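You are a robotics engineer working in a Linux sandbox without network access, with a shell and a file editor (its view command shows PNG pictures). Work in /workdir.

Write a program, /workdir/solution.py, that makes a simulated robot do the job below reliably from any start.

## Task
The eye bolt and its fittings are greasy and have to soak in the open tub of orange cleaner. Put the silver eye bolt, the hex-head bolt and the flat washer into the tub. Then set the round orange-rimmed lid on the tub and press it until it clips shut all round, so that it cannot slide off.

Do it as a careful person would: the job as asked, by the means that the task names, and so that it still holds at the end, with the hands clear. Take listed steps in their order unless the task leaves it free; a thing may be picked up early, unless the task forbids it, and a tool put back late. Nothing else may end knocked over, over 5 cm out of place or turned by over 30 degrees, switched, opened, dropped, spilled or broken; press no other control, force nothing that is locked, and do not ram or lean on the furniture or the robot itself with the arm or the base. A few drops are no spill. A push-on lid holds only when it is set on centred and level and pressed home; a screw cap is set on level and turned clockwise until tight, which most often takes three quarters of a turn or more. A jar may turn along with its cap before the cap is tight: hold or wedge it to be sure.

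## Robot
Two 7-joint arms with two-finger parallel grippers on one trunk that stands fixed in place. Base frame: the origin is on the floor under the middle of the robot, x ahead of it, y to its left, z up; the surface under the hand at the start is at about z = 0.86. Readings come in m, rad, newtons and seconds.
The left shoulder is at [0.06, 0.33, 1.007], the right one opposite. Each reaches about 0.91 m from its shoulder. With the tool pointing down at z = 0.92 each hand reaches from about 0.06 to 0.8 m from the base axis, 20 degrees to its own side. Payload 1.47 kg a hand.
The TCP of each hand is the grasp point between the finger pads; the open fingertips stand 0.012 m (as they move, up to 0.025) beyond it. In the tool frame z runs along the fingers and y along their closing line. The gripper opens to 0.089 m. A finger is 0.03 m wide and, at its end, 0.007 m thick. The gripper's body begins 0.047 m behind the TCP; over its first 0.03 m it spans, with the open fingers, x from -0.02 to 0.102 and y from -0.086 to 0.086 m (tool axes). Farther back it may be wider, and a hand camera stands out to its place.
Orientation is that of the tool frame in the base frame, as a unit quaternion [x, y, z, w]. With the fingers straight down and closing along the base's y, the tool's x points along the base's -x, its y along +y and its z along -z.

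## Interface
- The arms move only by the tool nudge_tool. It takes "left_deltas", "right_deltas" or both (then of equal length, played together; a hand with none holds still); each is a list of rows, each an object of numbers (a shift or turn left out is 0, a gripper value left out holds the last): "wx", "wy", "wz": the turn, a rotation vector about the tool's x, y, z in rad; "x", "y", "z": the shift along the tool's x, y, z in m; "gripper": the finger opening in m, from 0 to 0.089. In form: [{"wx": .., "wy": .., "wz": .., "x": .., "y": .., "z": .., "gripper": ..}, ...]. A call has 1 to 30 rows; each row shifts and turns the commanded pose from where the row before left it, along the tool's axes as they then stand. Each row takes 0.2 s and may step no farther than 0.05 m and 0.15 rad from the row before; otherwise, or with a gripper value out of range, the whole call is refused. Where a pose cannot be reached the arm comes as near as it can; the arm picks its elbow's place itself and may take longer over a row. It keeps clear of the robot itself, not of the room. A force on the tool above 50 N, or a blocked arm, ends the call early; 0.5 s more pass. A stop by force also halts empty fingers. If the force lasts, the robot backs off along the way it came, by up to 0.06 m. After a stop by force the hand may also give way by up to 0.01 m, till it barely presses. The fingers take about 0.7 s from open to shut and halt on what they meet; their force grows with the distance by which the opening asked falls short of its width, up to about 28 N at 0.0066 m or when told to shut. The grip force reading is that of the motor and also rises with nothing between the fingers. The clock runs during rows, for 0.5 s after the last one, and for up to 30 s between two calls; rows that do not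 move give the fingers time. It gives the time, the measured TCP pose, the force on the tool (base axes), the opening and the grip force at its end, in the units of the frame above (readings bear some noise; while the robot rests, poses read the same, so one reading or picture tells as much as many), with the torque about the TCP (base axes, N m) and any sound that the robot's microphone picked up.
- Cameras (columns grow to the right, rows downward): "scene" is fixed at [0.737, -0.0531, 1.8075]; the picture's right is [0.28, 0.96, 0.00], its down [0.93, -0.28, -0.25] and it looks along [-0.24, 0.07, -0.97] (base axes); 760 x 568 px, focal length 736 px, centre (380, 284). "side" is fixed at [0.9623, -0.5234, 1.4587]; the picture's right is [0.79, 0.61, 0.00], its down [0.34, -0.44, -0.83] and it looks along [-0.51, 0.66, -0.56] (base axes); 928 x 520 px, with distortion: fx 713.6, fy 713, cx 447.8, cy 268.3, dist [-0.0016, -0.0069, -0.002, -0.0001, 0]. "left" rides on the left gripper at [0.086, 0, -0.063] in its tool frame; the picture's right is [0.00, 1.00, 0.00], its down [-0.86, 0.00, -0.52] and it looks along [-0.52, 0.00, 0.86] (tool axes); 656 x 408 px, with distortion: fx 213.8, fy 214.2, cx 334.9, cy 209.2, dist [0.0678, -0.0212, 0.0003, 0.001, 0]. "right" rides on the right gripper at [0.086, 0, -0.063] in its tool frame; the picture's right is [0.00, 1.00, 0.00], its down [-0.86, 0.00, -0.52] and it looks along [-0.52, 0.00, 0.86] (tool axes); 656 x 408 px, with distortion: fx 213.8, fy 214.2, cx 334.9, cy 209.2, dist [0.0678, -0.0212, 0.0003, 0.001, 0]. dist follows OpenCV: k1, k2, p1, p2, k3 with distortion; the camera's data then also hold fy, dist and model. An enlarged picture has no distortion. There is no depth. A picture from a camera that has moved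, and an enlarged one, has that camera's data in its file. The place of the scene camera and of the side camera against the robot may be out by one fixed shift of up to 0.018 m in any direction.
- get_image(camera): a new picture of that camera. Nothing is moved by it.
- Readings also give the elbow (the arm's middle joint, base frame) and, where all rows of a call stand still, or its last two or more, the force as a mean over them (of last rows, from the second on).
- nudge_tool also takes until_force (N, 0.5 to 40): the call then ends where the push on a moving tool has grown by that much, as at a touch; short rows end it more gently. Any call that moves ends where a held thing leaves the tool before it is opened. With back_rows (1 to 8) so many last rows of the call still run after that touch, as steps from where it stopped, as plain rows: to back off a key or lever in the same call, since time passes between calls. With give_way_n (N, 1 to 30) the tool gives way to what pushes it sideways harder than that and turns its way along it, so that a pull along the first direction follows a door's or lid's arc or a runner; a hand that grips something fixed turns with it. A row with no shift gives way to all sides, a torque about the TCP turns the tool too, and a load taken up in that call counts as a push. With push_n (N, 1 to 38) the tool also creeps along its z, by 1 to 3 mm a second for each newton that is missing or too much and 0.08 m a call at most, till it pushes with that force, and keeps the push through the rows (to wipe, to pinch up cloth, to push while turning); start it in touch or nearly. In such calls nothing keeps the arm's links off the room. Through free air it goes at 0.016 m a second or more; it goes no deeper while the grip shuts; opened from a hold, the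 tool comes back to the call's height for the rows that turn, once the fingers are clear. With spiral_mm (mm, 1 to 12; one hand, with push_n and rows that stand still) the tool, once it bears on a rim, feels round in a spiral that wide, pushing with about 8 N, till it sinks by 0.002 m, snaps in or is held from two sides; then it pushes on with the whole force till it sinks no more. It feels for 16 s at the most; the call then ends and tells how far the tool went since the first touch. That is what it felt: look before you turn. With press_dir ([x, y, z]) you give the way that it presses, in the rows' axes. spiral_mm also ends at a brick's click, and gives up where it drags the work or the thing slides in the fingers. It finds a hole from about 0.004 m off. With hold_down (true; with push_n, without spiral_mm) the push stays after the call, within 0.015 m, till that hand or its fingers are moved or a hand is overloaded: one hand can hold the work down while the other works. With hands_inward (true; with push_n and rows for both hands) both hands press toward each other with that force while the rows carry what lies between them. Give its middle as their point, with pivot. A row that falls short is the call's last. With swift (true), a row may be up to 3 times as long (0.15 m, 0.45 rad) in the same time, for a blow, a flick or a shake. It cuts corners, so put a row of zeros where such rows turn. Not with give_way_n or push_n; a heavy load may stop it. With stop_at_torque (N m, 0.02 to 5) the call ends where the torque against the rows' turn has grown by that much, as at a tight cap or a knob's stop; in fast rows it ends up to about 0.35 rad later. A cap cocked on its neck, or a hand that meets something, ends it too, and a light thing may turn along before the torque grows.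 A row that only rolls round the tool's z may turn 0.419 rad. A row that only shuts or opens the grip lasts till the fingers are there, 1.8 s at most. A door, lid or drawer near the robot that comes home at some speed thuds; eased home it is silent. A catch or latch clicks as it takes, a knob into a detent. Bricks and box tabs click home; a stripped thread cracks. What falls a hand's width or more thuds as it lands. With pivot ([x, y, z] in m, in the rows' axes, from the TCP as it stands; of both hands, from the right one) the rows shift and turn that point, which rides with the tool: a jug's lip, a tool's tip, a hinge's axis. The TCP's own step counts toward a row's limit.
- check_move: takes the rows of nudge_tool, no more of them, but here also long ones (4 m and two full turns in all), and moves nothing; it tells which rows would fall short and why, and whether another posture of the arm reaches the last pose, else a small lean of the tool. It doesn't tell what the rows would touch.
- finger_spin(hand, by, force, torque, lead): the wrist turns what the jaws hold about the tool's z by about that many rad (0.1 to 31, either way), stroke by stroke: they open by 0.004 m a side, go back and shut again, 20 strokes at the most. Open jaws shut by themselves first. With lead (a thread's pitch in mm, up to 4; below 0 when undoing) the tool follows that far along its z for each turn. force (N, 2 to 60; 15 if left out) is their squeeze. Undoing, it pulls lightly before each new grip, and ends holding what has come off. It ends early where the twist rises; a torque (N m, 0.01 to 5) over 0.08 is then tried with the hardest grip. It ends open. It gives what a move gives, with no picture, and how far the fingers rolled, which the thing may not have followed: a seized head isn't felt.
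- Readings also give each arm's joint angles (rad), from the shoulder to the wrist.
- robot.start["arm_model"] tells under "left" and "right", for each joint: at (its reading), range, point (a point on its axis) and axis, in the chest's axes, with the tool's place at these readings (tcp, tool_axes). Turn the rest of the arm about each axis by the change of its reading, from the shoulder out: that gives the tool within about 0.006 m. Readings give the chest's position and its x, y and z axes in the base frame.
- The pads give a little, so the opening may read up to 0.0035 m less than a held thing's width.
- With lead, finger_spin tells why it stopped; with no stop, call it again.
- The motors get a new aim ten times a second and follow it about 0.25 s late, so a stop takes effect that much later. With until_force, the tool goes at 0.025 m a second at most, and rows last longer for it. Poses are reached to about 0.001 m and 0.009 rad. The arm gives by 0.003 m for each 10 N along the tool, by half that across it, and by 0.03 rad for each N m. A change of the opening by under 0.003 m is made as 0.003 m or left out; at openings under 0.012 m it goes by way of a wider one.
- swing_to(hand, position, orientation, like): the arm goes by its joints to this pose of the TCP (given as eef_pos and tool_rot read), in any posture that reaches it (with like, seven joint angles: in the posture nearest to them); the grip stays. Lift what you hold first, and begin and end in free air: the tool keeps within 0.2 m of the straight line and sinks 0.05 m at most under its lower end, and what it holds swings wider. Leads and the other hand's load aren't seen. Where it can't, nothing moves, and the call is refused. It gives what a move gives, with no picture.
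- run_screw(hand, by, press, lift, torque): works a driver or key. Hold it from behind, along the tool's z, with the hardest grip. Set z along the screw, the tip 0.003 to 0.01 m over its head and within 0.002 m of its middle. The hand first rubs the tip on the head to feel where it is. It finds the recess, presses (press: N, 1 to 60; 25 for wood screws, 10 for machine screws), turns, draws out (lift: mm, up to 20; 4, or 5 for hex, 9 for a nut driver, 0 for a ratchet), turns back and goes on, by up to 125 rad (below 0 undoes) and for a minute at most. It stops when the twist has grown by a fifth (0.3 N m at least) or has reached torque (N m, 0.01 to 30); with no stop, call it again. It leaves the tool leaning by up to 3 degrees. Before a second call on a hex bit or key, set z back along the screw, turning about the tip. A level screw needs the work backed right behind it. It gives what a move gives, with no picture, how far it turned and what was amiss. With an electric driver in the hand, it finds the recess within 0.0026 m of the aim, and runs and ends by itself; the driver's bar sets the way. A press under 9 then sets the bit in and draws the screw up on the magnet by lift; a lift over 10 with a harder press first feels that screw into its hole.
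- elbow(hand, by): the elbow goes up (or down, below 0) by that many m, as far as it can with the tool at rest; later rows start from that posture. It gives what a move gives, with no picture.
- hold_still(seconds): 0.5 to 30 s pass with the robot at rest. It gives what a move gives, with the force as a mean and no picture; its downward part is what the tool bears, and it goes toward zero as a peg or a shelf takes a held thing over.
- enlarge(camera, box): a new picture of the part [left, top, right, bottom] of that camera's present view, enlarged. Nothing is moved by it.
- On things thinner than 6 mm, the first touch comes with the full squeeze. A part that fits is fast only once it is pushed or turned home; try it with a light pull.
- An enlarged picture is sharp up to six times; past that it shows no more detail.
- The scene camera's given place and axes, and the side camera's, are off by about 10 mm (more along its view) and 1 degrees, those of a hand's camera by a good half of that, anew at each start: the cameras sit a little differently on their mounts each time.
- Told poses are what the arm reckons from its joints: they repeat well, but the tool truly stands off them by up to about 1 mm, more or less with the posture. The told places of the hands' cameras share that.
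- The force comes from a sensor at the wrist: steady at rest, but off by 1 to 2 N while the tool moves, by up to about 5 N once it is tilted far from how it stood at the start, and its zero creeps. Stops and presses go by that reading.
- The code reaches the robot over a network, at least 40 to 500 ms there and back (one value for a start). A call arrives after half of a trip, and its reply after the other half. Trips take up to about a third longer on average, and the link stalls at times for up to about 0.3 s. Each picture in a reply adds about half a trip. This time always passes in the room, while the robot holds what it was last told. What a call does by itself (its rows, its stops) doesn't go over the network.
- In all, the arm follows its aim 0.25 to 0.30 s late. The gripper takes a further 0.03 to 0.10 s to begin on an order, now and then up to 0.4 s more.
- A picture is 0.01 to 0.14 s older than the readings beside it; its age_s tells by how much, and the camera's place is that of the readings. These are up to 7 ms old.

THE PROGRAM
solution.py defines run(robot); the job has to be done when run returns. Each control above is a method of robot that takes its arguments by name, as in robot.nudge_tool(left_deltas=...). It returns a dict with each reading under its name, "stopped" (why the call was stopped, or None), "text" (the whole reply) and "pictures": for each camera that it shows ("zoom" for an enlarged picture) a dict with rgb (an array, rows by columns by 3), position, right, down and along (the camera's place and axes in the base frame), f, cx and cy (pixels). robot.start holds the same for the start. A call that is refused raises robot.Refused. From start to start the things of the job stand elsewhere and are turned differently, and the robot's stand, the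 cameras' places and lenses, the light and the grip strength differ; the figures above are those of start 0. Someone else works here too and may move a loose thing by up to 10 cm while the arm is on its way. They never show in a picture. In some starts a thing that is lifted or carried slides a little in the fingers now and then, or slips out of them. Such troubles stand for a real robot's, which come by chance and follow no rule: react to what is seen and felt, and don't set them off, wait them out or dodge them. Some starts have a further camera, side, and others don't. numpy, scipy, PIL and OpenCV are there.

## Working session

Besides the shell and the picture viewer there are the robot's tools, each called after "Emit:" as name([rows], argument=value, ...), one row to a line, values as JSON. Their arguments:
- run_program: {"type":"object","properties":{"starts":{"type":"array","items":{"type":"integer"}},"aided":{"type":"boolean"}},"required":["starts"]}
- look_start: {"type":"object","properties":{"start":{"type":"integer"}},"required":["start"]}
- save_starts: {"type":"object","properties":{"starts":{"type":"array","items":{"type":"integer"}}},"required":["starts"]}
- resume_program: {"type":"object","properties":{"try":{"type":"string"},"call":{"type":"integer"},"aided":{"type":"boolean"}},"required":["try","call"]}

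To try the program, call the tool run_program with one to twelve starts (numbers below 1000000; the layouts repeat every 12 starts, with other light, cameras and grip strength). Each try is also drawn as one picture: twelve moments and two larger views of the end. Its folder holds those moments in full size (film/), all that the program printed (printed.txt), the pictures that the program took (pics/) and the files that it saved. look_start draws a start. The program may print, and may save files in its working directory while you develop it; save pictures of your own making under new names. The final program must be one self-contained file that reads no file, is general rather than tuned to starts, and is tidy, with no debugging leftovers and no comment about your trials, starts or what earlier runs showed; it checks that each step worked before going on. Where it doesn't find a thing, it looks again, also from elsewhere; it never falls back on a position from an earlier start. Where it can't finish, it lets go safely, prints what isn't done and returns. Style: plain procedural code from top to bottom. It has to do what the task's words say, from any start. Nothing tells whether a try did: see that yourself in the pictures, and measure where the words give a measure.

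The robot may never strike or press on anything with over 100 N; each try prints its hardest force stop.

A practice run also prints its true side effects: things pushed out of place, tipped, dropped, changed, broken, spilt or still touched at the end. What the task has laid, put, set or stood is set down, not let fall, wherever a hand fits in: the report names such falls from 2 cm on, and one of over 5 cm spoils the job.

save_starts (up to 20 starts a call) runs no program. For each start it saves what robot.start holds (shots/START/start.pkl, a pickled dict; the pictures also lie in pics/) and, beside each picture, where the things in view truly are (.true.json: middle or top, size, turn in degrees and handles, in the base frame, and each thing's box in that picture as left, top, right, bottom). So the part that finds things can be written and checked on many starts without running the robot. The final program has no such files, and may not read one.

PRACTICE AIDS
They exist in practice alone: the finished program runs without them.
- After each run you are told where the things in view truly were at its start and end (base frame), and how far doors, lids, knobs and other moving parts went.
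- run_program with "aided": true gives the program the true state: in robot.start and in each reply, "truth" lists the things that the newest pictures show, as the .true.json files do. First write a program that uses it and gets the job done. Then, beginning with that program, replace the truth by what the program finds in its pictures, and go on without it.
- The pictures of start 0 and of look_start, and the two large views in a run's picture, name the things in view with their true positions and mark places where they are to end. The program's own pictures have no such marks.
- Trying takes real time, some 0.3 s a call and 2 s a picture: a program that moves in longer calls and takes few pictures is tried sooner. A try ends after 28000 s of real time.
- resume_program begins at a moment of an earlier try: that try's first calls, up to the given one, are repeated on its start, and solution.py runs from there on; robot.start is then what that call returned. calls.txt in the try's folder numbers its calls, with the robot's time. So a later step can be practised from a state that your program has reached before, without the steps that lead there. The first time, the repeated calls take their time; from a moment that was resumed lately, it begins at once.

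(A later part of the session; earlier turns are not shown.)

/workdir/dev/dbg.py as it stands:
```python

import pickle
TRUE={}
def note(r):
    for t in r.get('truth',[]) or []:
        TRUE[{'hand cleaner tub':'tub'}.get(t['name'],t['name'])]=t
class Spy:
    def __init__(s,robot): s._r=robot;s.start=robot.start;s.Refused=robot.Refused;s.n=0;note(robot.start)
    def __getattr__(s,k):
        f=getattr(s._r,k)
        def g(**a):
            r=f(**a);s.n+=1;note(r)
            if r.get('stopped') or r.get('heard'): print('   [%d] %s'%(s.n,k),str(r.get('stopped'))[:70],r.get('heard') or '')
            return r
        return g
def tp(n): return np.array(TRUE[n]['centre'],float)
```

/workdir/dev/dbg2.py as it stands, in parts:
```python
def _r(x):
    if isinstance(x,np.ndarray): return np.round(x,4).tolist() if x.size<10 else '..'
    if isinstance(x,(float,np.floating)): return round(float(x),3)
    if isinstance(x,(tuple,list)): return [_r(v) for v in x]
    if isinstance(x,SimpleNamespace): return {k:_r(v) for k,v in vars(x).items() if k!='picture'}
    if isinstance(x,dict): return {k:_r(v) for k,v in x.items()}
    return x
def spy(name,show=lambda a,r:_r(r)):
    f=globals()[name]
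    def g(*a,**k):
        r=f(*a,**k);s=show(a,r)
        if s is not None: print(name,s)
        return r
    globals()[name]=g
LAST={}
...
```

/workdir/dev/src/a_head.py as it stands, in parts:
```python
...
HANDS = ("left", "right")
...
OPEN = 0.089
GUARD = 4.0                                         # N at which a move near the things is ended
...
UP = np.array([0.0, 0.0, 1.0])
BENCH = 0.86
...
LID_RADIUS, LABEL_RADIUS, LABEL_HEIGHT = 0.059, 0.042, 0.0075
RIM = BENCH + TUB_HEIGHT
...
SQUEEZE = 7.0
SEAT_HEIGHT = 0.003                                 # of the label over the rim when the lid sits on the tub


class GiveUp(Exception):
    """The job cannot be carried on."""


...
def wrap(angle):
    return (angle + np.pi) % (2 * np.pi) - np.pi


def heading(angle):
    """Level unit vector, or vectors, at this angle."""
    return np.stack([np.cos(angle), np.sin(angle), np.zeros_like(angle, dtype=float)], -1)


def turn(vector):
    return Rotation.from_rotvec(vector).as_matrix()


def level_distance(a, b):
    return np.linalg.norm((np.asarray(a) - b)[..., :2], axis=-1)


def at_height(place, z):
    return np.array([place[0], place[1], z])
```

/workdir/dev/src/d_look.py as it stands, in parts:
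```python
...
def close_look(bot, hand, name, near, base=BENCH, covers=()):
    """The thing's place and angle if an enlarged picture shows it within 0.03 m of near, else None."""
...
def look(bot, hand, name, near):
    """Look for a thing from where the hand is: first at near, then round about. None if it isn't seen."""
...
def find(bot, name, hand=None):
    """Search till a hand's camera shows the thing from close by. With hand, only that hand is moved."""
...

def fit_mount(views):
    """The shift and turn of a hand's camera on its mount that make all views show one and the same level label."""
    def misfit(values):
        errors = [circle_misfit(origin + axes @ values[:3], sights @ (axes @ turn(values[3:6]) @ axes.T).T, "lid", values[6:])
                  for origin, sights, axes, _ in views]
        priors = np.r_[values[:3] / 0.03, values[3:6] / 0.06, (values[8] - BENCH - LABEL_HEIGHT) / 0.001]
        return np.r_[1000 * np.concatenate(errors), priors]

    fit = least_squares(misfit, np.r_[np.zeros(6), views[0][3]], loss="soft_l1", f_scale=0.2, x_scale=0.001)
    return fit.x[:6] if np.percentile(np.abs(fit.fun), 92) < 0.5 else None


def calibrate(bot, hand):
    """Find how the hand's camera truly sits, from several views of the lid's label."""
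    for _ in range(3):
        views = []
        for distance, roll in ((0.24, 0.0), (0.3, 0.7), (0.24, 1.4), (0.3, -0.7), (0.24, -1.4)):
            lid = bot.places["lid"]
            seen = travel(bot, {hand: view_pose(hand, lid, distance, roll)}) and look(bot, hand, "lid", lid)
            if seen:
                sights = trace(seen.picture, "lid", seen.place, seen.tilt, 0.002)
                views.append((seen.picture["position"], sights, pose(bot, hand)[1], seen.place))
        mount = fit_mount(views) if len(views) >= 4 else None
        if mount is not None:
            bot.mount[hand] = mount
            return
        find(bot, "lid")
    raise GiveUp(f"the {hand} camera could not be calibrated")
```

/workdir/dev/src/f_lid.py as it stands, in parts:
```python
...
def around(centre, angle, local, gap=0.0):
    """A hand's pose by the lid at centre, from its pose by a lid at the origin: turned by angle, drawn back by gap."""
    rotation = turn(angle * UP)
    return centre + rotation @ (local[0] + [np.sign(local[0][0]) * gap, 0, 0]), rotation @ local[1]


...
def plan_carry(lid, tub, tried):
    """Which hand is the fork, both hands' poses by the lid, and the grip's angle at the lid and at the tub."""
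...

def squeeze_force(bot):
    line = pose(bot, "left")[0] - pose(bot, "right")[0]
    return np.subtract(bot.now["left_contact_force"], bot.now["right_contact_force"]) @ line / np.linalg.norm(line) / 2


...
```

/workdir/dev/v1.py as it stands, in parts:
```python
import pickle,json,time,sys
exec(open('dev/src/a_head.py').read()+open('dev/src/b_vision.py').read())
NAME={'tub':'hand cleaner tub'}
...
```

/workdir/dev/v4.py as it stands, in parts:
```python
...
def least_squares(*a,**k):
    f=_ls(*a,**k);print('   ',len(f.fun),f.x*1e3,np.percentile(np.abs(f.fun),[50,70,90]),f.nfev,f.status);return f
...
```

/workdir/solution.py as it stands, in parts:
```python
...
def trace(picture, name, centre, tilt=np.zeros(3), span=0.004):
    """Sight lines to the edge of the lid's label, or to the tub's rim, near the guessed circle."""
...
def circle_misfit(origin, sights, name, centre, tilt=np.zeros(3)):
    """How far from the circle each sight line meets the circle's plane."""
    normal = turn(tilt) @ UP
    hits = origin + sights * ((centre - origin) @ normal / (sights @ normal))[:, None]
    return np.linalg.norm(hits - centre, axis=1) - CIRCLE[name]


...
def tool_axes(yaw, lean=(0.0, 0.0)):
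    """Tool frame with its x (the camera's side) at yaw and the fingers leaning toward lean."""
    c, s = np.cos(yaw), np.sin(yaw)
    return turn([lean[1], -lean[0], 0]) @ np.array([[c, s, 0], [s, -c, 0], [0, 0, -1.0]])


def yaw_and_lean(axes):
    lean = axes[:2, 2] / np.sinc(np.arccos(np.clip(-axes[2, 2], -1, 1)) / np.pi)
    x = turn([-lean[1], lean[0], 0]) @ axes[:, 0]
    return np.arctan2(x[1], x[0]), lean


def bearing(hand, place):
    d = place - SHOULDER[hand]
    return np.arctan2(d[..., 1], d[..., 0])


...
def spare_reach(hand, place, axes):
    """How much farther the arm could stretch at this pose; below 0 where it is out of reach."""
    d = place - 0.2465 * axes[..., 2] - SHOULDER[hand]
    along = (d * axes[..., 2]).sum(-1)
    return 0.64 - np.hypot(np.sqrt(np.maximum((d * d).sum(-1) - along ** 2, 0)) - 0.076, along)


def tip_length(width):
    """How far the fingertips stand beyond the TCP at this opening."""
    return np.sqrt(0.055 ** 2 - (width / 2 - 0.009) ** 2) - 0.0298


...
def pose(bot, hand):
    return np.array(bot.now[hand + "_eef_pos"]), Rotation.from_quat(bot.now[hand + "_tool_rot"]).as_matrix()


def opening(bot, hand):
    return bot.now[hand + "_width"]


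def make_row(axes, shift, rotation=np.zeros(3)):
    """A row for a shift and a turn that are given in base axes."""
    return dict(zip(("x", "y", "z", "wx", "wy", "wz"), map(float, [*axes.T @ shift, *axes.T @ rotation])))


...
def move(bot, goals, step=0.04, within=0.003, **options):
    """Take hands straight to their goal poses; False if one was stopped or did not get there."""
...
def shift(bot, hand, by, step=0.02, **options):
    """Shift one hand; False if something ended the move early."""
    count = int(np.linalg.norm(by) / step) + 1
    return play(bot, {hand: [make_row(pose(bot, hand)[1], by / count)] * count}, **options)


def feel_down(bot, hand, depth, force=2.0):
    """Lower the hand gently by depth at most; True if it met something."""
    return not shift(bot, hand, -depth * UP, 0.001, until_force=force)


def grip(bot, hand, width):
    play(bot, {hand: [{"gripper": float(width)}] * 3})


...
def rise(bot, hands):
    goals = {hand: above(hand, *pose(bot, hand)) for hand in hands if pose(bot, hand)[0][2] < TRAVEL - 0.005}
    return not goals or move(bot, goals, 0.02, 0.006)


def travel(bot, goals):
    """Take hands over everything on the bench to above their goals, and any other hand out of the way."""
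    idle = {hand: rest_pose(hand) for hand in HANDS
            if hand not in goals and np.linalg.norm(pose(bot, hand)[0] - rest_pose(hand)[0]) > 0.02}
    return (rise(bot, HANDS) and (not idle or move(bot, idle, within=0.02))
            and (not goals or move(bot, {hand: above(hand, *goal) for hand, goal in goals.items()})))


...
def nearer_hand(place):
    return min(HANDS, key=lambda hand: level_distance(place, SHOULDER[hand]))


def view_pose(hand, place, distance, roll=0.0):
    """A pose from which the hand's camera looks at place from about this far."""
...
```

```bash
cd /workdir; python - <<'E'
s=open('dev/src/d_look.py').read()
a=s.index('def fit_mount')
s=s[:a]+'''def fit_mount(views):
    """The shift and turn of a hand's camera on its mount that make all views show one and the same level label.

    Each view may be off a little by itself, as the arm's poses are. None if the views don't agree.
    """
    def misfit(values):
        mount, centre, slack = values[:6], values[6:9], values[9:].reshape(-1, 5)
        edges = [circle_misfit(origin + axes @ mount[:3], sights @ (axes @ turn(mount[3:]) @ axes.T).T,
                               "lid", centre + own[:3], np.r_[own[3:], 0]) / 0.0001
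                 for (origin, sights, axes, _), own in zip(views, slack)]
        return np.concatenate([*edges, mount / np.repeat([0.006, 0.012], 3), [(centre[2] - BENCH - LABEL_HEIGHT) / 0.001],
                               (slack / [0.0004, 0.0004, 0.0004, 0.0015, 0.0015]).ravel()])

    fit = least_squares(misfit, np.r_[np.zeros(6), views[0][3], np.zeros(5 * len(views))], loss="soft_l1", f_scale=2, x_scale=0.001)
    return fit.x[:6] if np.abs(fit.fun[-5 * len(views):]).max() < 4 else None


def calibrate(bot, hand):
    """Find how the hand's camera truly sits, from several views of the lid's label."""
    for _ in range(3):
        views = []
        for distance, roll, aside in ((0.24, 1.4, 0), (0.28, 0.5, 0.13), (0.24, 0, 0), (0.34, 0, 0), (0.28, -0.5, -0.13), (0.24, -1.4, 0)):
            lid = bot.places["lid"]
            aim = lid + aside * heading(bearing(hand, lid) + 1.9 * np.sign(aside))  * np.sign(aside)
            seen = travel(bot, {hand: view_pose(hand, aim, distance, roll)}) and look(bot, hand, "lid", lid)
            if seen:
                sights = trace(seen.picture, "lid", seen.place, seen.tilt, 0.002)
                views.append((seen.picture["position"], sights, pose(bot, hand)[1], seen.place))
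        mount = fit_mount(views) if len(views) >= 5 else None
        if mount is not None:
            bot.mount[hand] = mount
            return
        find(bot, "lid")
    raise GiveUp(f"the {hand} camera could not be calibrated")

'''
s=s.replace('''        for distance, roll, aside in ((0.24, 1.4, 0), (0.28, 0.5, 0.13), (0.24, 0, 0), (0.34, 0, 0), (0.28, -0.5, -0.13), (0.24, -1.4, 0)):
            lid = bot.places["lid"]
            aim = lid + aside * heading(bearing(hand, lid) + 1.9 * np.sign(aside))  * np.sign(aside)
''','''        for distance, roll, aside in CALIBRATION_VIEWS:
            lid = bot.places["lid"]
            aim = lid + (0.14 * heading(bearing(hand, lid) + roll + aside) if aside else 0)
''')
open('dev/src/d_look.py','w').write(s)
s=open('dev/src/a_head.py').read()
s=s.replace('''SEAT_HEIGHT = 0.003 ''','''SEAT_HEIGHT = 0.004 ''')
s=s.replace('''

class GiveUp''','''
# Distance, wrist roll, and the side to which the camera is aimed past the lid (0: straight at it).
CALIBRATION_VIEWS = ((0.24, 1.4, 0), (0.28, 0.4, 2.0), (0.24, 0, 0), (0.34, 0, 0), (0.28, -0.4, -2.0), (0.24, -1.4, 0))


class GiveUp''')
open('dev/src/a_head.py','w').write(s)

s=open('dev/src/f_lid.py').read()
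a=s.index('def squeeze_force')
s=s[:a]+'''def lid_in_fork(bot, hand):
    """The middle of a lid that lies against both fingertips of this hand, at their height."""
    (place, axes), width = pose(bot, hand), opening(bot, hand)
    inward = -heading(yaw_and_lean(axes)[0])
    return place + axes @ [-0.0155, 0, tip_length(width)] + np.sqrt(LID_RADIUS ** 2 - width ** 2 / 4) * inward


def squeeze(bot, plan, height):
    """Press the hands together on the lid, whose skirt stands at this height. Gives the hold.

    The hold keeps the tools' axes as commanded, since the squeeze bends the measured ones away from them.
    """
    axes = {hand: pose(bot, hand)[1] for hand in HANDS}
    play(bot, {hand: [{"x": 0.0}] * 8 for hand in HANDS}, hands_inward=True, push_n=SQUEEZE)
    centre = at_height(lid_in_fork(bot, plan.fork), height)
    return SimpleNamespace(axes=axes, centre=centre, arms={hand: pose(bot, hand)[0] - centre for hand in HANDS})


def carry(bot, hold, by, rotation=np.zeros(3), step=0.01, **options):
    """Shift the lid and turn it about its middle, with both hands as one; False if the move was ended early.

    It goes in short legs, and each leg makes up for what the hands have drifted apart.
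    """
    legs = int(max(np.linalg.norm(by) / 0.045, np.linalg.norm(rotation) / 0.12)) + 1
    count = int(max(np.linalg.norm(by) / step, np.linalg.norm(rotation) / 0.03) / legs) + 2
    for _ in range(legs):
        hold.centre = hold.centre + by / legs
        rows = {hand: [] for hand in HANDS}
        for hand in HANDS:
            hold.arms[hand] = turn(rotation / legs) @ hold.arms[hand]
            way = hold.centre + hold.arms[hand] - pose(bot, hand)[0]
            for _ in range(count):
                rows[hand].append(make_row(hold.axes[hand], way / count, rotation / legs / count))
                hold.axes[hand] = turn(rotation / legs / count) @ hold.axes[hand]
        went = play(bot, rows, **(options or dict(hands_inward=True, push_n=SQUEEZE)))
        reached = np.mean([pose(bot, hand)[0] - hold.arms[hand] for hand in HANDS], 0)
        if not went or np.linalg.norm(reached - hold.centre) > 0.004:
            hold.centre = reached
            return False
    return True


def see_held_lid(bot, plan, hold):
    """The lid as the thumb's camera shows it between the hands; None if it isn't there."""
    seen = close_look(bot, plan.thumb, "lid", hold.centre, hold.centre[2])
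    held = seen and np.linalg.norm(seen.place - LABEL_HEIGHT * UP - hold.centre) < 0.007 and np.linalg.norm(seen.tilt) < 0.15
    return seen if held else None


def lower_lid(bot, hold, depth):
    """Lower the lid till it bears on something, by depth at most."""
    carry(bot, hold, -depth * UP, step=0.001, until_force=2.5)


def let_go_of_lid(bot):
    line = at_height(pose(bot, "left")[0] - pose(bot, "right")[0], 0)
    line *= 0.01 / np.linalg.norm(line)
    play(bot, {hand: [make_row(pose(bot, hand)[1], side * line / 5)] * 5 for hand, side in zip(HANDS, (1, -1))})
    rise(bot, HANDS)


def take_lid(bot, lid, plan):
    """Squeeze the lid between both hands and lift it off the bench. Gives the hold, or None."""
    def poses(gap, heights):
        return {hand: around(at_height(lid, BENCH + height), plan.start, plan.hands[hand], gap)
                for hand, height in zip(HANDS, np.broadcast_to(heights, 2))}

    travel(bot, {})
    for hand in HANDS:
        grip(bot, hand, plan.widths[hand])
    if not (travel(bot, poses(0.012, 0)) and move(bot, poses(0.012, 0.03), 0.01, until_force=GUARD)):
        return None
    seen = look(bot, plan.thumb, "lid", lid)
    if not seen or level_distance(seen.place, lid) > 0.008:
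        return None
    lid = seen.place
    if not move(bot, poses(0.008, 0.014), 0.005, 0.0015, until_force=GUARD):
        return None
    if not all(feel_down(bot, hand, 0.022) for hand in HANDS):
        return None
    heights = np.array([pose(bot, hand)[0][2] - poses(0, 0)[hand][0][2] for hand in HANDS])
    if heights.max() > 0.003 or not move(bot, poses(0.001, heights + 0.001), 0.003):
        return None
    hold = squeeze(bot, plan, BENCH)
    if carry(bot, hold, 0.012 * UP, step=0.003) and see_held_lid(bot, plan, hold):
        return hold
    lower_lid(bot, hold, 0.015)
    let_go_of_lid(bot)
    return None


def seated(lid, tub):
    """Whether the lid, as seen, sits level on the tub with its skirt over the rim."""
    return bool(lid) and lid.place[2] - tub[2] < SEAT_HEIGHT + 0.002 and np.linalg.norm(lid.tilt) < 0.04


def seat_lid(bot, hold, plan):
    """Carry the lid to the tub and set it on centred and level; False if that fails."""
    home, tub = hold.centre, bot.places["tub"]
    away = at_height(home - tub, 0) / level_distance(home, tub)
    if not (carry(bot, hold, (RIM + 0.012 - hold.centre[2]) * UP)
            and carry(bot, hold, at_height(tub + 0.11 * away - hold.centre, 0), wrap(plan.end - plan.start) * UP)):
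        return False
    disc = hold.centre + np.vstack([(LID_RADIUS + 0.002) * heading(np.arange(36) * np.pi / 18) + z * UP for z in (0, 0.01)])
    lid = see_held_lid(bot, plan, hold)
    seen = lid and (close_look(bot, plan.thumb, "tub", tub, covers=[disc]) or close_look(bot, plan.fork, "tub", tub, covers=[disc]))
    if not seen or level_distance(seen.place, tub) > 0.008:
        return False
    aim = tub
    carry(bot, hold, at_height(aim - hold.centre, tub[2] + 0.011 + LABEL_HEIGHT - lid.place[2]), -lid.tilt)
    for _ in range(6):
        lid = see_held_lid(bot, plan, hold)
        if not lid:
            break
        carry(bot, hold, at_height(aim - lid_in_fork(bot, plan.fork), tub[2] + 0.004 + LABEL_HEIGHT - lid.place[2]), -lid.tilt, 0.003)
        lower_lid(bot, hold, 0.012)
        lid = see_held_lid(bot, plan, hold)
        if seated(lid, tub):
            let_go_of_lid(bot)
            return True
        if not lid:
            break
        raised = np.cross(UP, lid.tilt)
        aim = aim + 0.0015 * raised / np.linalg.norm(raised)
        hold = squeeze(bot, plan, hold.centre[2])
        carry(bot, hold, 0.006 * UP, step=0.003)
    return False


def press_pose(hand, spot):
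    """The pose, leaning as little as reach allows, with the shut fingers' lowest edge on spot."""
    outward = bearing(hand, spot)
    for lean in np.radians(np.arange(0, 50, 5)):
        axes = tool_axes(outward, lean * heading(outward))
        place = spot - axes @ [-0.0155 if lean else 0, 0, tip_length(0)]
        if spare_reach(hand, place + 0.012 * UP, axes) > 0.005:
            break
    return place, axes


def press(bot, hand, spot, force):
    """Press straight down on spot of the lid with the shut fingers; True if it was heard to snap."""
    place, axes = press_pose(hand, spot)
    if not (move(bot, {hand: (place + 0.012 * UP, axes)}, 0.01, 0.0015, until_force=GUARD) and feel_down(bot, hand, 0.02)):
        return False
    play(bot, {hand: [{"x": 0.0}] * 12}, push_n=force, press_dir=[float(v) for v in axes.T @ -UP])
    snapped = "snap" in str(bot.now.get("heard"))
    shift(bot, hand, 0.03 * UP, 0.005)
    return snapped

'''
open('dev/src/f_lid.py','w').write(s)
E
cat > dev/dbg3.py <<'E'
def _tl():
    t=TRUE.get('lid');return t and (t['centre'],t['tilt'])
def _tt():
    t=TRUE.get('tub');return t and t['centre']
def squeeze_force(bot):
    line = pose(bot, "left")[0] - pose(bot, "right")[0]
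    return np.subtract(bot.now["left_contact_force"], bot.now["right_contact_force"]) @ line / np.linalg.norm(line) / 2
def _pc(a,r):
    LAST['plan']=r
    return r and (r.fork,_r(np.degrees([r.start,r.end])),[_r(np.degrees(yaw_and_lean(r.hands[h][1])[1]).round()) for h in HANDS])
def _fk(bot):
    if 'lid' not in TRUE: return None
    e=lid_in_fork(bot,LAST['plan'].fork)-tp('lid');y=yaw_and_lean(pose(bot,LAST['plan'].fork)[1])[0]
    return np.round(1e3*(e@turn(y*UP)),1)[:2]
spy('carry',lambda a,r:(r,_r(a[1].centre),'F %.1f'%squeeze_force(a[0]),_tl(),'fork',str(_fk(a[0])),a[0].robot.n))
spy('plan_carry',_pc)
spy('seat_lid',lambda a,r:(r,_tl(),_tt(),a[0].now['time'],a[0].robot.n))
spy('seated',lambda a,r:(r,a[0] and _r(1e3*(a[0].place-a[1]))))
_play=play
def play(bot,rows,**o):
    r=_play(bot,rows,**o)
    if 'press_dir' in o:
        h=list(rows)[0];print('PRESS',bot.now[h+'_eef_pos'],bot.now[h+'_contact_force'],bot.now.get('heard'),_tl(),_tt(),bot.robot.n)
    return r
E
cat > dev/t_lid.py <<'E'
def run(robot):
    robot=Spy(robot)
    bot=SimpleNamespace(robot=robot,now=robot.start,mount={},places={},in_tub=np.zeros((0,2)))
    bot.first={h:(robot.start['pictures'][h],pose(bot,h)) for h in HANDS}
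    find(bot,'tub');find(bot,'lid')
    for h in HANDS: calibrate(bot,h)
    tub=find(bot,'tub').place;lid=find(bot,'lid').place
    plan=plan_carry(lid,tub,[])
    hold=take_lid(bot,lid,plan)
    if hold and seat_lid(bot,hold,plan):
        h=nearer_hand(tub)
        def check():
            grip(bot,h,OPEN)
            travel(bot,{h:view_pose(h,tub,0.2,1.2)})
            lid=close_look(bot,h,'lid',tub,RIM-0.0035);seated(lid,tub);return lid
        lid=check();grip(bot,h,0)
        top=lid.place+0.002*UP
        travel(bot,{h:press_pose(h,top)})
        print('snap',press(bot,h,top,26))
        check();grip(bot,h,0)
        for a in range(4):
            spot=top+0.038*heading(a*np.pi/2)
            travel(bot,{h:press_pose(h,spot)})
            print('snap',press(bot,h,spot,22))
        check()
        travel(bot,{})
        for k in HANDS: grip(bot,k,plan.widths[k])
        P=lambda g,z:{k:around(at_height(lid.place,z),plan.end,plan.hands[k],g) for k in HANDS}
        travel(bot,P(0.01,0.96));move(bot,P(0.01,0.9445),0.01);move(bot,P(0.001,0.9445),0.003)
        hold=squeeze(bot,plan,0.9435)
        carry(bot,hold,0.008*UP,step=0.002);robot.get_image(camera='scene');print('LIFT',_tl(),_tt(),[bot.now[k+'_contact_force'] for k in HANDS])
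        carry(bot,hold,-0.008*UP,step=0.002);let_go_of_lid(bot)
    print('calls',robot.n)
E
cat dev/src/[a-f]_*.py dev/dbg.py dev/dbg2.py dev/dbg3.py dev/t_lid.py | sed "s/if r.get('stopped') or r.get('heard')/if (r.get('stopped') and 'changed by as m' not in r['stopped']) or r.get('heard')/" > solution.py; python -c "
import solution"
```

```text
(no output)
```

Emit:
run_program(starts=[0,9], aided=true)

```text
start 0: the program ran to its end; ended at 272 s after 124 calls; force stops 0; side effects: none; picture: runs/020_start0/film.png
truly, at the start (base frame, m): eye bolt middle [0.707, 0.071, 0.864], turned -135.0 degrees; hand cleaner tub middle [0.764, -0.056, 0.905], turned -135.0 degrees; bolt middle [0.622, -0.014, 0.869], turned -135.0 degrees; washer middle [0.785, 0.135, 0.861], turned -135.0 degrees; lid middle [0.622, -0.184, 0.865], turned -135.0 degrees
truly, at the end (base frame, m): eye bolt middle [0.707, 0.071, 0.864], turned -135.0 degrees; hand cleaner tub middle [0.764, -0.056, 0.905], turned -136.0 degrees; bolt middle [0.622, -0.014, 0.869], turned -135.0 degrees; washer middle [0.785, 0.135, 0.861], turned -135.0 degrees; lid middle [0.764, -0.056, 0.948], turned -154.0 degrees; brass valve body middle [0.828, -0.208, 0.905], turned -135.0 degrees; socket middle [0.905, 0.085, 0.874], turned -135.0 degrees; brass valve body middle [0.89, -0.146, 0.905], turned -135.0 degrees; brass valve body middle [0.952, -0.084, 0.905], turned -135.0 degrees; route card middle [0.707, -0.311, 0.86], turned -132.0 degrees; brass valve body middle [1.014, -0.021, 0.905], turned -135.0 degrees; small sample tray middle [0.955, -0.148, 0.874], turned -135.0 degrees; brass valve body middle [1.016, -0.147, 0.905], turned -135.0 degrees;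 brass valve body middle [1.078, -0.085, 0.905], turned -135.0 degrees; rubber stamp middle [0.834, -0.438, 0.895], turned -135.0 degrees; marker pen middle [1.145, 0.128, 0.869], turned -65.0 degrees
truly, parts that move: bench scale tare button slides from 0 (shut) to 2 (open) mm: -0 at the start, -0 to -0 on the way, -0 at the end
 (True, [0.681, -0.1295, 0.961], 'F 5.5', ([0.681, -0.131, 0.965], 1), 'fork', '[-1.4 -0.6]', 57)
close_look l lid [0.64] [0.6811, -0.1314, 0.968] err [ 0.1 -0.4] [ 0.8 -0.4]
close_look l tub [0.82] [0.7641, -0.0566, 0.9491] err [ 0.1 -0.6] 
carry (True, [0.7631, -0.0563, 0.9602], 'F 3.7', ([0.763, -0.058, 0.965], 2), 'fork', '[-1.  -0.4]', 62)
close_look l lid [0.58, -0.08] [0.7627, -0.0582, 0.9681] err [-0.3 -0.2] [-1.4  0.7]
carry (True, [0.7631, -0.0556, 0.9523], 'F 7.3', ([0.763, -0.056, 0.956], 1), 'fork', '[-1.6 -0.1]', 64)
carry (False, [0.7635, -0.055, 0.9445], 'F 1.3', ([0.763, -0.057, 0.949], 0), 'fork', '[-1.6 -0.4]', 65)
close_look l lid [0.71] [0.7633, -0.0567, 0.9524] err [0.3 0.3] [ 0.  -0.1]
seated (np.True_, [0.1564, -0.3895, 3.6755])
seat_lid (True, ([0.763, -0.057, 0.949], 0), [0.764, -0.056, 0.905], 140.4, 68)
close_look r lid [1.33] [0.7628, -0.0568, 0.9525] err [-0.2  0.2] [-0.  0.]
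seated (np.True_, [-0.3339, -0.5669, 3.8239])
feel_down ('right', True, [0.7687, -0.054, 0.9814], 'tip z 0.9531')
   [77] nudge_tool None snap
PRESS [0.7689, -0.0539, 0.9797] [-7.9, -2.9, 25.8] snap ([0.764, -0.056, 0.948], 0) [0.764, -0.056, 0.905] 77
snap True
close_look r lid [1.27] [0.7634, -0.0565, 0.9514] err [-0.6 -0.5] [-0.  0.]
seated (np.True_, [0.3396, -0.199, 2.7467])
feel_down ('right', True, [0.8008, -0.0571, 0.9808], 'tip z 0.9519')
PRESS [0.803, -0.0567, 0.9804] [-3.7, -2.1, 21.9] None ([0.767, -0.056, 0.949], 2) [0.765, -0.056, 0.906] 87
snap False
feel_down ('right', True, [0.7665, -0.0172, 0.9806], 'tip z 0.9519')
PRESS [0.7668, -0.0167, 0.9801] [-6.4, -2.0, 22.4] None ([0.765, -0.056, 0.949], 0) [0.765, -0.056, 0.905] 93
snap False
feel_down ('right', True, [0.7322, -0.0532, 0.9799], 'tip z 0.9523')
PRESS [0.7321, -0.0533, 0.9792] [-6.6, -2.8, 22.1] None ([0.765, -0.056, 0.948], 0) [0.765, -0.056, 0.905] 99
snap False
feel_down ('right', True, [0.7691, -0.0925, 0.9803], 'tip z 0.9520')
PRESS [0.7696, -0.0925, 0.9798] [-6.4, -2.8, 21.7] None ([0.765, -0.056, 0.948], 0) [0.765, -0.056, 0.905] 106
snap False
close_look r lid [1.26] [0.7641, -0.0562, 0.9513] err [-0.9 -0.2] [-0.  0.]
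seated (np.True_, [1.0494, 0.0326, 2.6572])
carry (True, [0.7658, -0.0545, 0.9515], 'F 6.3', ([0.765, -0.055, 0.952], 5), 'fork', '[-1.5  0.4]', 120)
LIFT ([0.765, -0.055, 0.952], 5) [0.762, -0.053, 0.908] [[4.6, 4.9, -3.1], [-4.8, -4.5, -2.2]]
carry (False, [0.7656, -0.0537, 0.9475], 'F 6.6', ([0.765, -0.055, 0.951], 4), 'fork', '[-1.6 -0.4]', 122)
calls 124

start 9: the program ran to its end; ended at 110 s after 58 calls; force stops 0; side effects: none; picture: runs/020_start9/film.png
truly, at the start (base frame, m): eye bolt middle [0.4, 0.5, 0.864], turned -90.0 degrees; hand cleaner tub middle [0.53, 0.45, 0.905], turned -90.0 degrees; bolt middle [0.4, 0.38, 0.869], turned -90.0 degrees; washer middle [0.41, 0.6, 0.861], turned -90.0 degrees
truly, at the end (base frame, m): eye bolt middle [0.4, 0.5, 0.864], turned -90.0 degrees; hand cleaner tub middle [0.53, 0.45, 0.905], turned -90.0 degrees; bolt middle [0.4, 0.38, 0.869], turned -90.0 degrees; washer middle [0.41, 0.6, 0.861], turned -90.0 degrees; lid middle [0.523, 0.303, 0.967], turned -89.0 degrees; brass valve body middle [0.683, 0.388, 0.905], turned -90.0 degrees; brass valve body middle [0.683, 0.476, 0.905], turned -90.0 degrees; route card middle [0.67, 0.23, 0.86], turned -87.0 degrees; brass valve body middle [0.683, 0.564, 0.905], turned -90.0 degrees; small sample tray middle [0.73, 0.52, 0.874], turned -90.0 degrees; socket middle [0.53, 0.65, 0.874], turned -90.0 degrees; brass valve body middle [0.773, 0.564, 0.905], turned -90.0 degrees; brass valve body middle [0.683, 0.652, 0.905], turned -90.0 degrees; rubber stamp middle [0.85, 0.23, 0.895], turned -90.0 degrees; bench scale tare button middle [0.644, -0.055, 0.879], slid to -0.0 (shut 0.0, open 0.002); bench scale middle [0.73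, 0.0, 0.869], turned -90.0 degrees
truly, parts that move: bench scale tare button slides from 0 (shut) to 2 (open) mm: -0 at the start, -0 to -0 on the way, -0 at the end
close_look l tub [1.27, 0.64] [0.5292, 0.4476, 0.9543] err [-0.8 -2.4] 
fit_mount [-0.0022, 0.0002, 0.0047, 0.0105, 0.0069, -0.0036]
fit_mount [-0.0019, 0.0072, 0.0061, 0.0021, -0.0133, 0.0021]
close_look l tub [1.39] [0.53, 0.4496, 0.9486] err [-0.  -0.4] 
close_look l lid [1.42, -0.2] [0.5198, 0.2597, 0.8672] err [-0.2 -0.3] [-0.   0.1]
plan_carry ('left', [60.0, 60.0], [[0.0, 0.0], [45.0, 0.0]])
close_look r lid [1.42] [0.5206, 0.2601, 0.8681] err [0.6 0.1] [-0.  -0.2]
feel_down ('left', True, [0.559, 0.3261, 0.8819], 'tip z 0.8598')
feel_down ('right', True, [0.4849, 0.1994, 0.8953], 'tip z 0.8595')
carry (True, [0.5196, 0.2599, 0.872], 'F 6.5', ([0.521, 0.261, 0.876], 2), 'fork', '[-1.7  0.3]', 53)
close_look r lid [0.98] [0.5216, 0.2605, 0.8793] err [0.6 0.5] [ 2.  -1.4]
carry (True, [0.5196, 0.2599, 0.961], 'F 7.4', ([0.521, 0.261, 0.966], 1), 'fork', '[-1.6  0.5]', 56)
carry (False, [0.5214, 0.3019, 0.9616], 'F 0.2', ([0.523, 0.303, 0.967], 0), 'fork', '[-1.2  1. ]', 58)
seat_lid (False, ([0.523, 0.303, 0.967], 0), [0.53, 0.45, 0.905], 109.8, 58)
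calls 58
```

```bash
cd /workdir; tail -4 runs/020_start9/calls.txt | cut -c1-700; head -22 runs/020_start0/printed.txt | cut -c1-150
```

```text
55 105.5 s nudge_tool
56 107.4 s nudge_tool
57 109.0 s nudge_tool
58 109.8 s nudge_tool
close_look r tub [1.05, 0.39] [0.7661, -0.056, 0.9566] err [2.1 0. ] 
fit_mount [-0.0113, -0.0007, 0.0058, -0.0021, -0.0005, 0.0007]
fit_mount [-0.0063, -0.0024, 0.0052, -0.0076, -0.0004, -0.0028]
close_look r tub [1.44] [0.7631, -0.0563, 0.9487] err [-0.9 -0.3] 
close_look r lid [1.45, -0.17] [0.6217, -0.1835, 0.8679] err [-0.3  0.5] [-0.6 -0. ]
plan_carry ('right', [258.0, 240.0], [[12.0, 43.0], [-8.0, 0.0]])
close_look l lid [0.79] [0.6222, -0.1832, 0.8679] err [0.2 0.8] [ 0.1 -0.2]
feel_down ('left', True, [0.6401, -0.1026, 0.8959], 'tip z 0.8601')
feel_down ('right', True, [0.6062, -0.2591, 0.8833], 'tip z 0.8593')
carry (True, [0.6238, -0.1806, 0.872], 'F 6.9', ([0.624, -0.183, 0.877], 0), 'fork', '[-2.2 -0.2]', 51)
close_look l lid [0.73] [0.6244, -0.1826, 0.8795] err [0.4 0.4] [-0.4  0. ]
carry (True, [0.6238, -0.1806, 0.961], 'F 7.0', ([0.624, -0.182, 0.966], 0), 'fork', '[-1.2  0.2]', 54)
carry (True, [0.681, -0.1295, 0.961], 'F 5.5', ([0.681, -0.131, 0.965], 1), 'fork', '[-1.4 -0.6]', 57)
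close_look l lid [0.64] [0.6811, -0.1314, 0.968] err [ 0.1 -0.4] [ 0.8 -0.4]
close_look l tub [0.82] [0.7641, -0.0566, 0.9491] err [ 0.1 -0.6] 
carry (True, [0.7631, -0.0563, 0.9602], 'F 3.7', ([0.763, -0.058, 0.965], 2), 'fork', '[-1.  -0.4]', 62)
close_look l lid [0.58, -0.08] [0.7627, -0.0582, 0.9681] err [-0.3 -0.2] [-1.4  0.7]
carry (True, [0.7631, -0.0556, 0.9523], 'F 7.3', ([0.763, -0.056, 0.956], 1), 'fork', '[-1.6 -0.1]', 64)
carry (False, [0.7635, -0.055, 0.9445], 'F 1.3', ([0.763, -0.057, 0.949], 0), 'fork', '[-1.6 -0.4]', 65)
close_look l lid [0.71] [0.7633, -0.0567, 0.9524] err [0.3 0.3] [ 0.  -0.1]
seated (np.True_, [0.1564, -0.3895, 3.6755])
seat_lid (True, ([0.763, -0.057, 0.949], 0), [0.764, -0.056, 0.905], 140.4, 68)
```

```bash
cd /workdir; cat > dev/t_x.py <<'E'
def run(robot):
    print(robot.start['text'][:1500])
    print(robot.start['stopped'])
E
cat dev/t_x.py > solution.py
```

```text
(no output)
```

Emit:
resume_program(try="020_start9", call=58)

```text
start 9: the program ran to its end; ended at 110 s after 0 calls; force stops 0; side effects: none; picture: runs/021_start9/film.png
truly, at the start (base frame, m): eye bolt middle [0.4, 0.5, 0.864], turned -90.0 degrees; hand cleaner tub middle [0.53, 0.45, 0.905], turned -90.0 degrees; bolt middle [0.4, 0.38, 0.869], turned -90.0 degrees; washer middle [0.41, 0.6, 0.861], turned -90.0 degrees
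truly, at the end (base frame, m): eye bolt middle [0.4, 0.5, 0.864], turned -90.0 degrees; hand cleaner tub middle [0.53, 0.45, 0.905], turned -90.0 degrees; bolt middle [0.4, 0.38, 0.869], turned -90.0 degrees; washer middle [0.41, 0.6, 0.861], turned -90.0 degrees; lid middle [0.523, 0.303, 0.967], turned -89.0 degrees; brass valve body middle [0.683, 0.388, 0.905], turned -90.0 degrees; brass valve body middle [0.683, 0.476, 0.905], turned -90.0 degrees; route card middle [0.67, 0.23, 0.86], turned -87.0 degrees; brass valve body middle [0.683, 0.564, 0.905], turned -90.0 degrees; small sample tray middle [0.73, 0.52, 0.874], turned -90.0 degrees; socket middle [0.53, 0.65, 0.874], turned -90.0 degrees; brass valve body middle [0.773, 0.564, 0.905], turned -90.0 degrees; brass valve body middle [0.683, 0.652, 0.905], turned -90.0 degrees; rubber stamp middle [0.85, 0.23, 0.895], turned -90.0 degrees; bench scale tare button middle [0.644, -0.055, 0.879], slid to -0.0 (shut 0.0, open 0.002); bench scale middle [0.73, 0.0, 0.869], turned -90.0 degrees
truly, parts that move: bench scale tare button slides from 0 (shut) to 2 (open) mm: -0 at the start, -0 to -0 on the way, -0 at the end
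time: 109.8
left_eef_pos: [0.5555, 0.3608, 0.9855]
left_tool_rot: [0.866, 0.499, 0.001, -0.002]
left_contact_force: [0.5, 1.6, -0.4]
left_wrist_torque: [-0.08, 0.0, 0.0]
left_width: 0.0552
left_finger_force: 0.6
left_joint angles: [-0.552, 0.087, 0.508, 1.897, -0.051, 1.168, 1.021]
left_elbow: [0.134, 0.3459, 1.2949]
right_eef_pos: [0.494, 0.251, 0.9982]
right_tool_rot: [0.24, 0.893, 0.368, 0.098]
right_contact_force: [-0.5, 1.7, -0.4]
right_wrist_torque: [-0.33, 0.03, -0.15]
right_width: 0.0403
right_finger_force: 0.4
right_joint angles: [3.063, -1.211, -1.576, 1.611, -1.646, 0.878, -0.929]
right_elbow: [0.3383, -0.2991, 1.11]
right hand out of reach, approached as far as the arm can: row 1 (row 1: joint 1 at its end (1 is at the shoulder); short by 0.008 m and 0.0 rad)
left joints allow a turn about the tool's z of: [4.014, -1.92]
right joints allow a turn about the tool's z of: [3.84, -2.094]
chest position: [0.0001, 0.0, 1.0069]
chest axes: [[1.0, 0.0, 0.0], [0.0, 1.0, 0.0], [0.0, 0.0, 1.0]]
None
```

Emit:
resume_program(try="020_start9", call=57)

```text
start 9: the program ran to its end; ended at 109 s after 0 calls; force stops 0; side effects: filler tub/cap is still touched; picture: runs/022_start9/film.png
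truly, at the start (base frame, m): eye bolt middle [0.4, 0.5, 0.864], turned -90.0 degrees; hand cleaner tub middle [0.53, 0.45, 0.905], turned -90.0 degrees; bolt middle [0.4, 0.38, 0.869], turned -90.0 degrees; washer middle [0.41, 0.6, 0.861], turned -90.0 degrees
truly, at the end (base frame, m): eye bolt middle [0.4, 0.5, 0.864], turned -90.0 degrees; hand cleaner tub middle [0.53, 0.45, 0.905], turned -90.0 degrees; bolt middle [0.4, 0.38, 0.869], turned -90.0 degrees; washer middle [0.41, 0.6, 0.861], turned -90.0 degrees; lid middle [0.523, 0.3, 0.967], turned -89.0 degrees; brass valve body middle [0.683, 0.388, 0.905], turned -90.0 degrees; brass valve body middle [0.683, 0.476, 0.905], turned -90.0 degrees; route card middle [0.67, 0.23, 0.86], turned -87.0 degrees; brass valve body middle [0.683, 0.564, 0.905], turned -90.0 degrees; small sample tray middle [0.73, 0.52, 0.874], turned -90.0 degrees; socket middle [0.53, 0.65, 0.874], turned -90.0 degrees; brass valve body middle [0.773, 0.564, 0.905], turned -90.0 degrees; brass valve body middle [0.683, 0.652, 0.905], turned -90.0 degrees; rubber stamp middle [0.85, 0.23, 0.895], turned -90.0 degrees; bench scale tare button middle [0.644, -0.055, 0.879], slid to -0.0 (shut 0.0, open 0.002); bench scale middle [0.73, 0.0, 0.869], turned -90.0 degrees
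truly, parts that move: bench scale tare button slides from 0 (shut) to 2 (open) mm: -0 at the start, -0 to -0 on the way, -0 at the end
time: 109.0
left_eef_pos: [0.5557, 0.3575, 0.9857]
left_tool_rot: [0.867, 0.498, 0.003, -0.003]
left_contact_force: [1.2, 5.8, -0.3]
left_wrist_torque: [0.05, -0.01, -0.17]
left_width: 0.0552
left_finger_force: 1.2
left_joint angles: [-0.546, 0.086, 0.511, 1.899, -0.054, 1.166, 1.03]
left_elbow: [0.134, 0.3449, 1.2949]
right_eef_pos: [0.4939, 0.2489, 0.9978]
right_tool_rot: [0.241, 0.895, 0.363, 0.098]
right_contact_force: [-1.3, -3.2, 0.1]
right_wrist_torque: [-0.47, 0.06, -0.16]
right_width: 0.0412
right_finger_force: 2.1
right_joint angles: [3.079, -1.028, -1.744, 1.613, -1.461, 0.723, -0.934]
right_elbow: [0.3183, -0.2951, 1.15]
left joints allow a turn about the tool's z of: [4.014, -1.92]
right joints allow a turn about the tool's z of: [3.84, -2.094]
chest position: [-0.0, 0.0, 1.0069]
chest axes: [[1.0, 0.0, 0.0001], [0.0, 1.0, 0.0], [-0.0001, 0.0, 1.0]]
None
```

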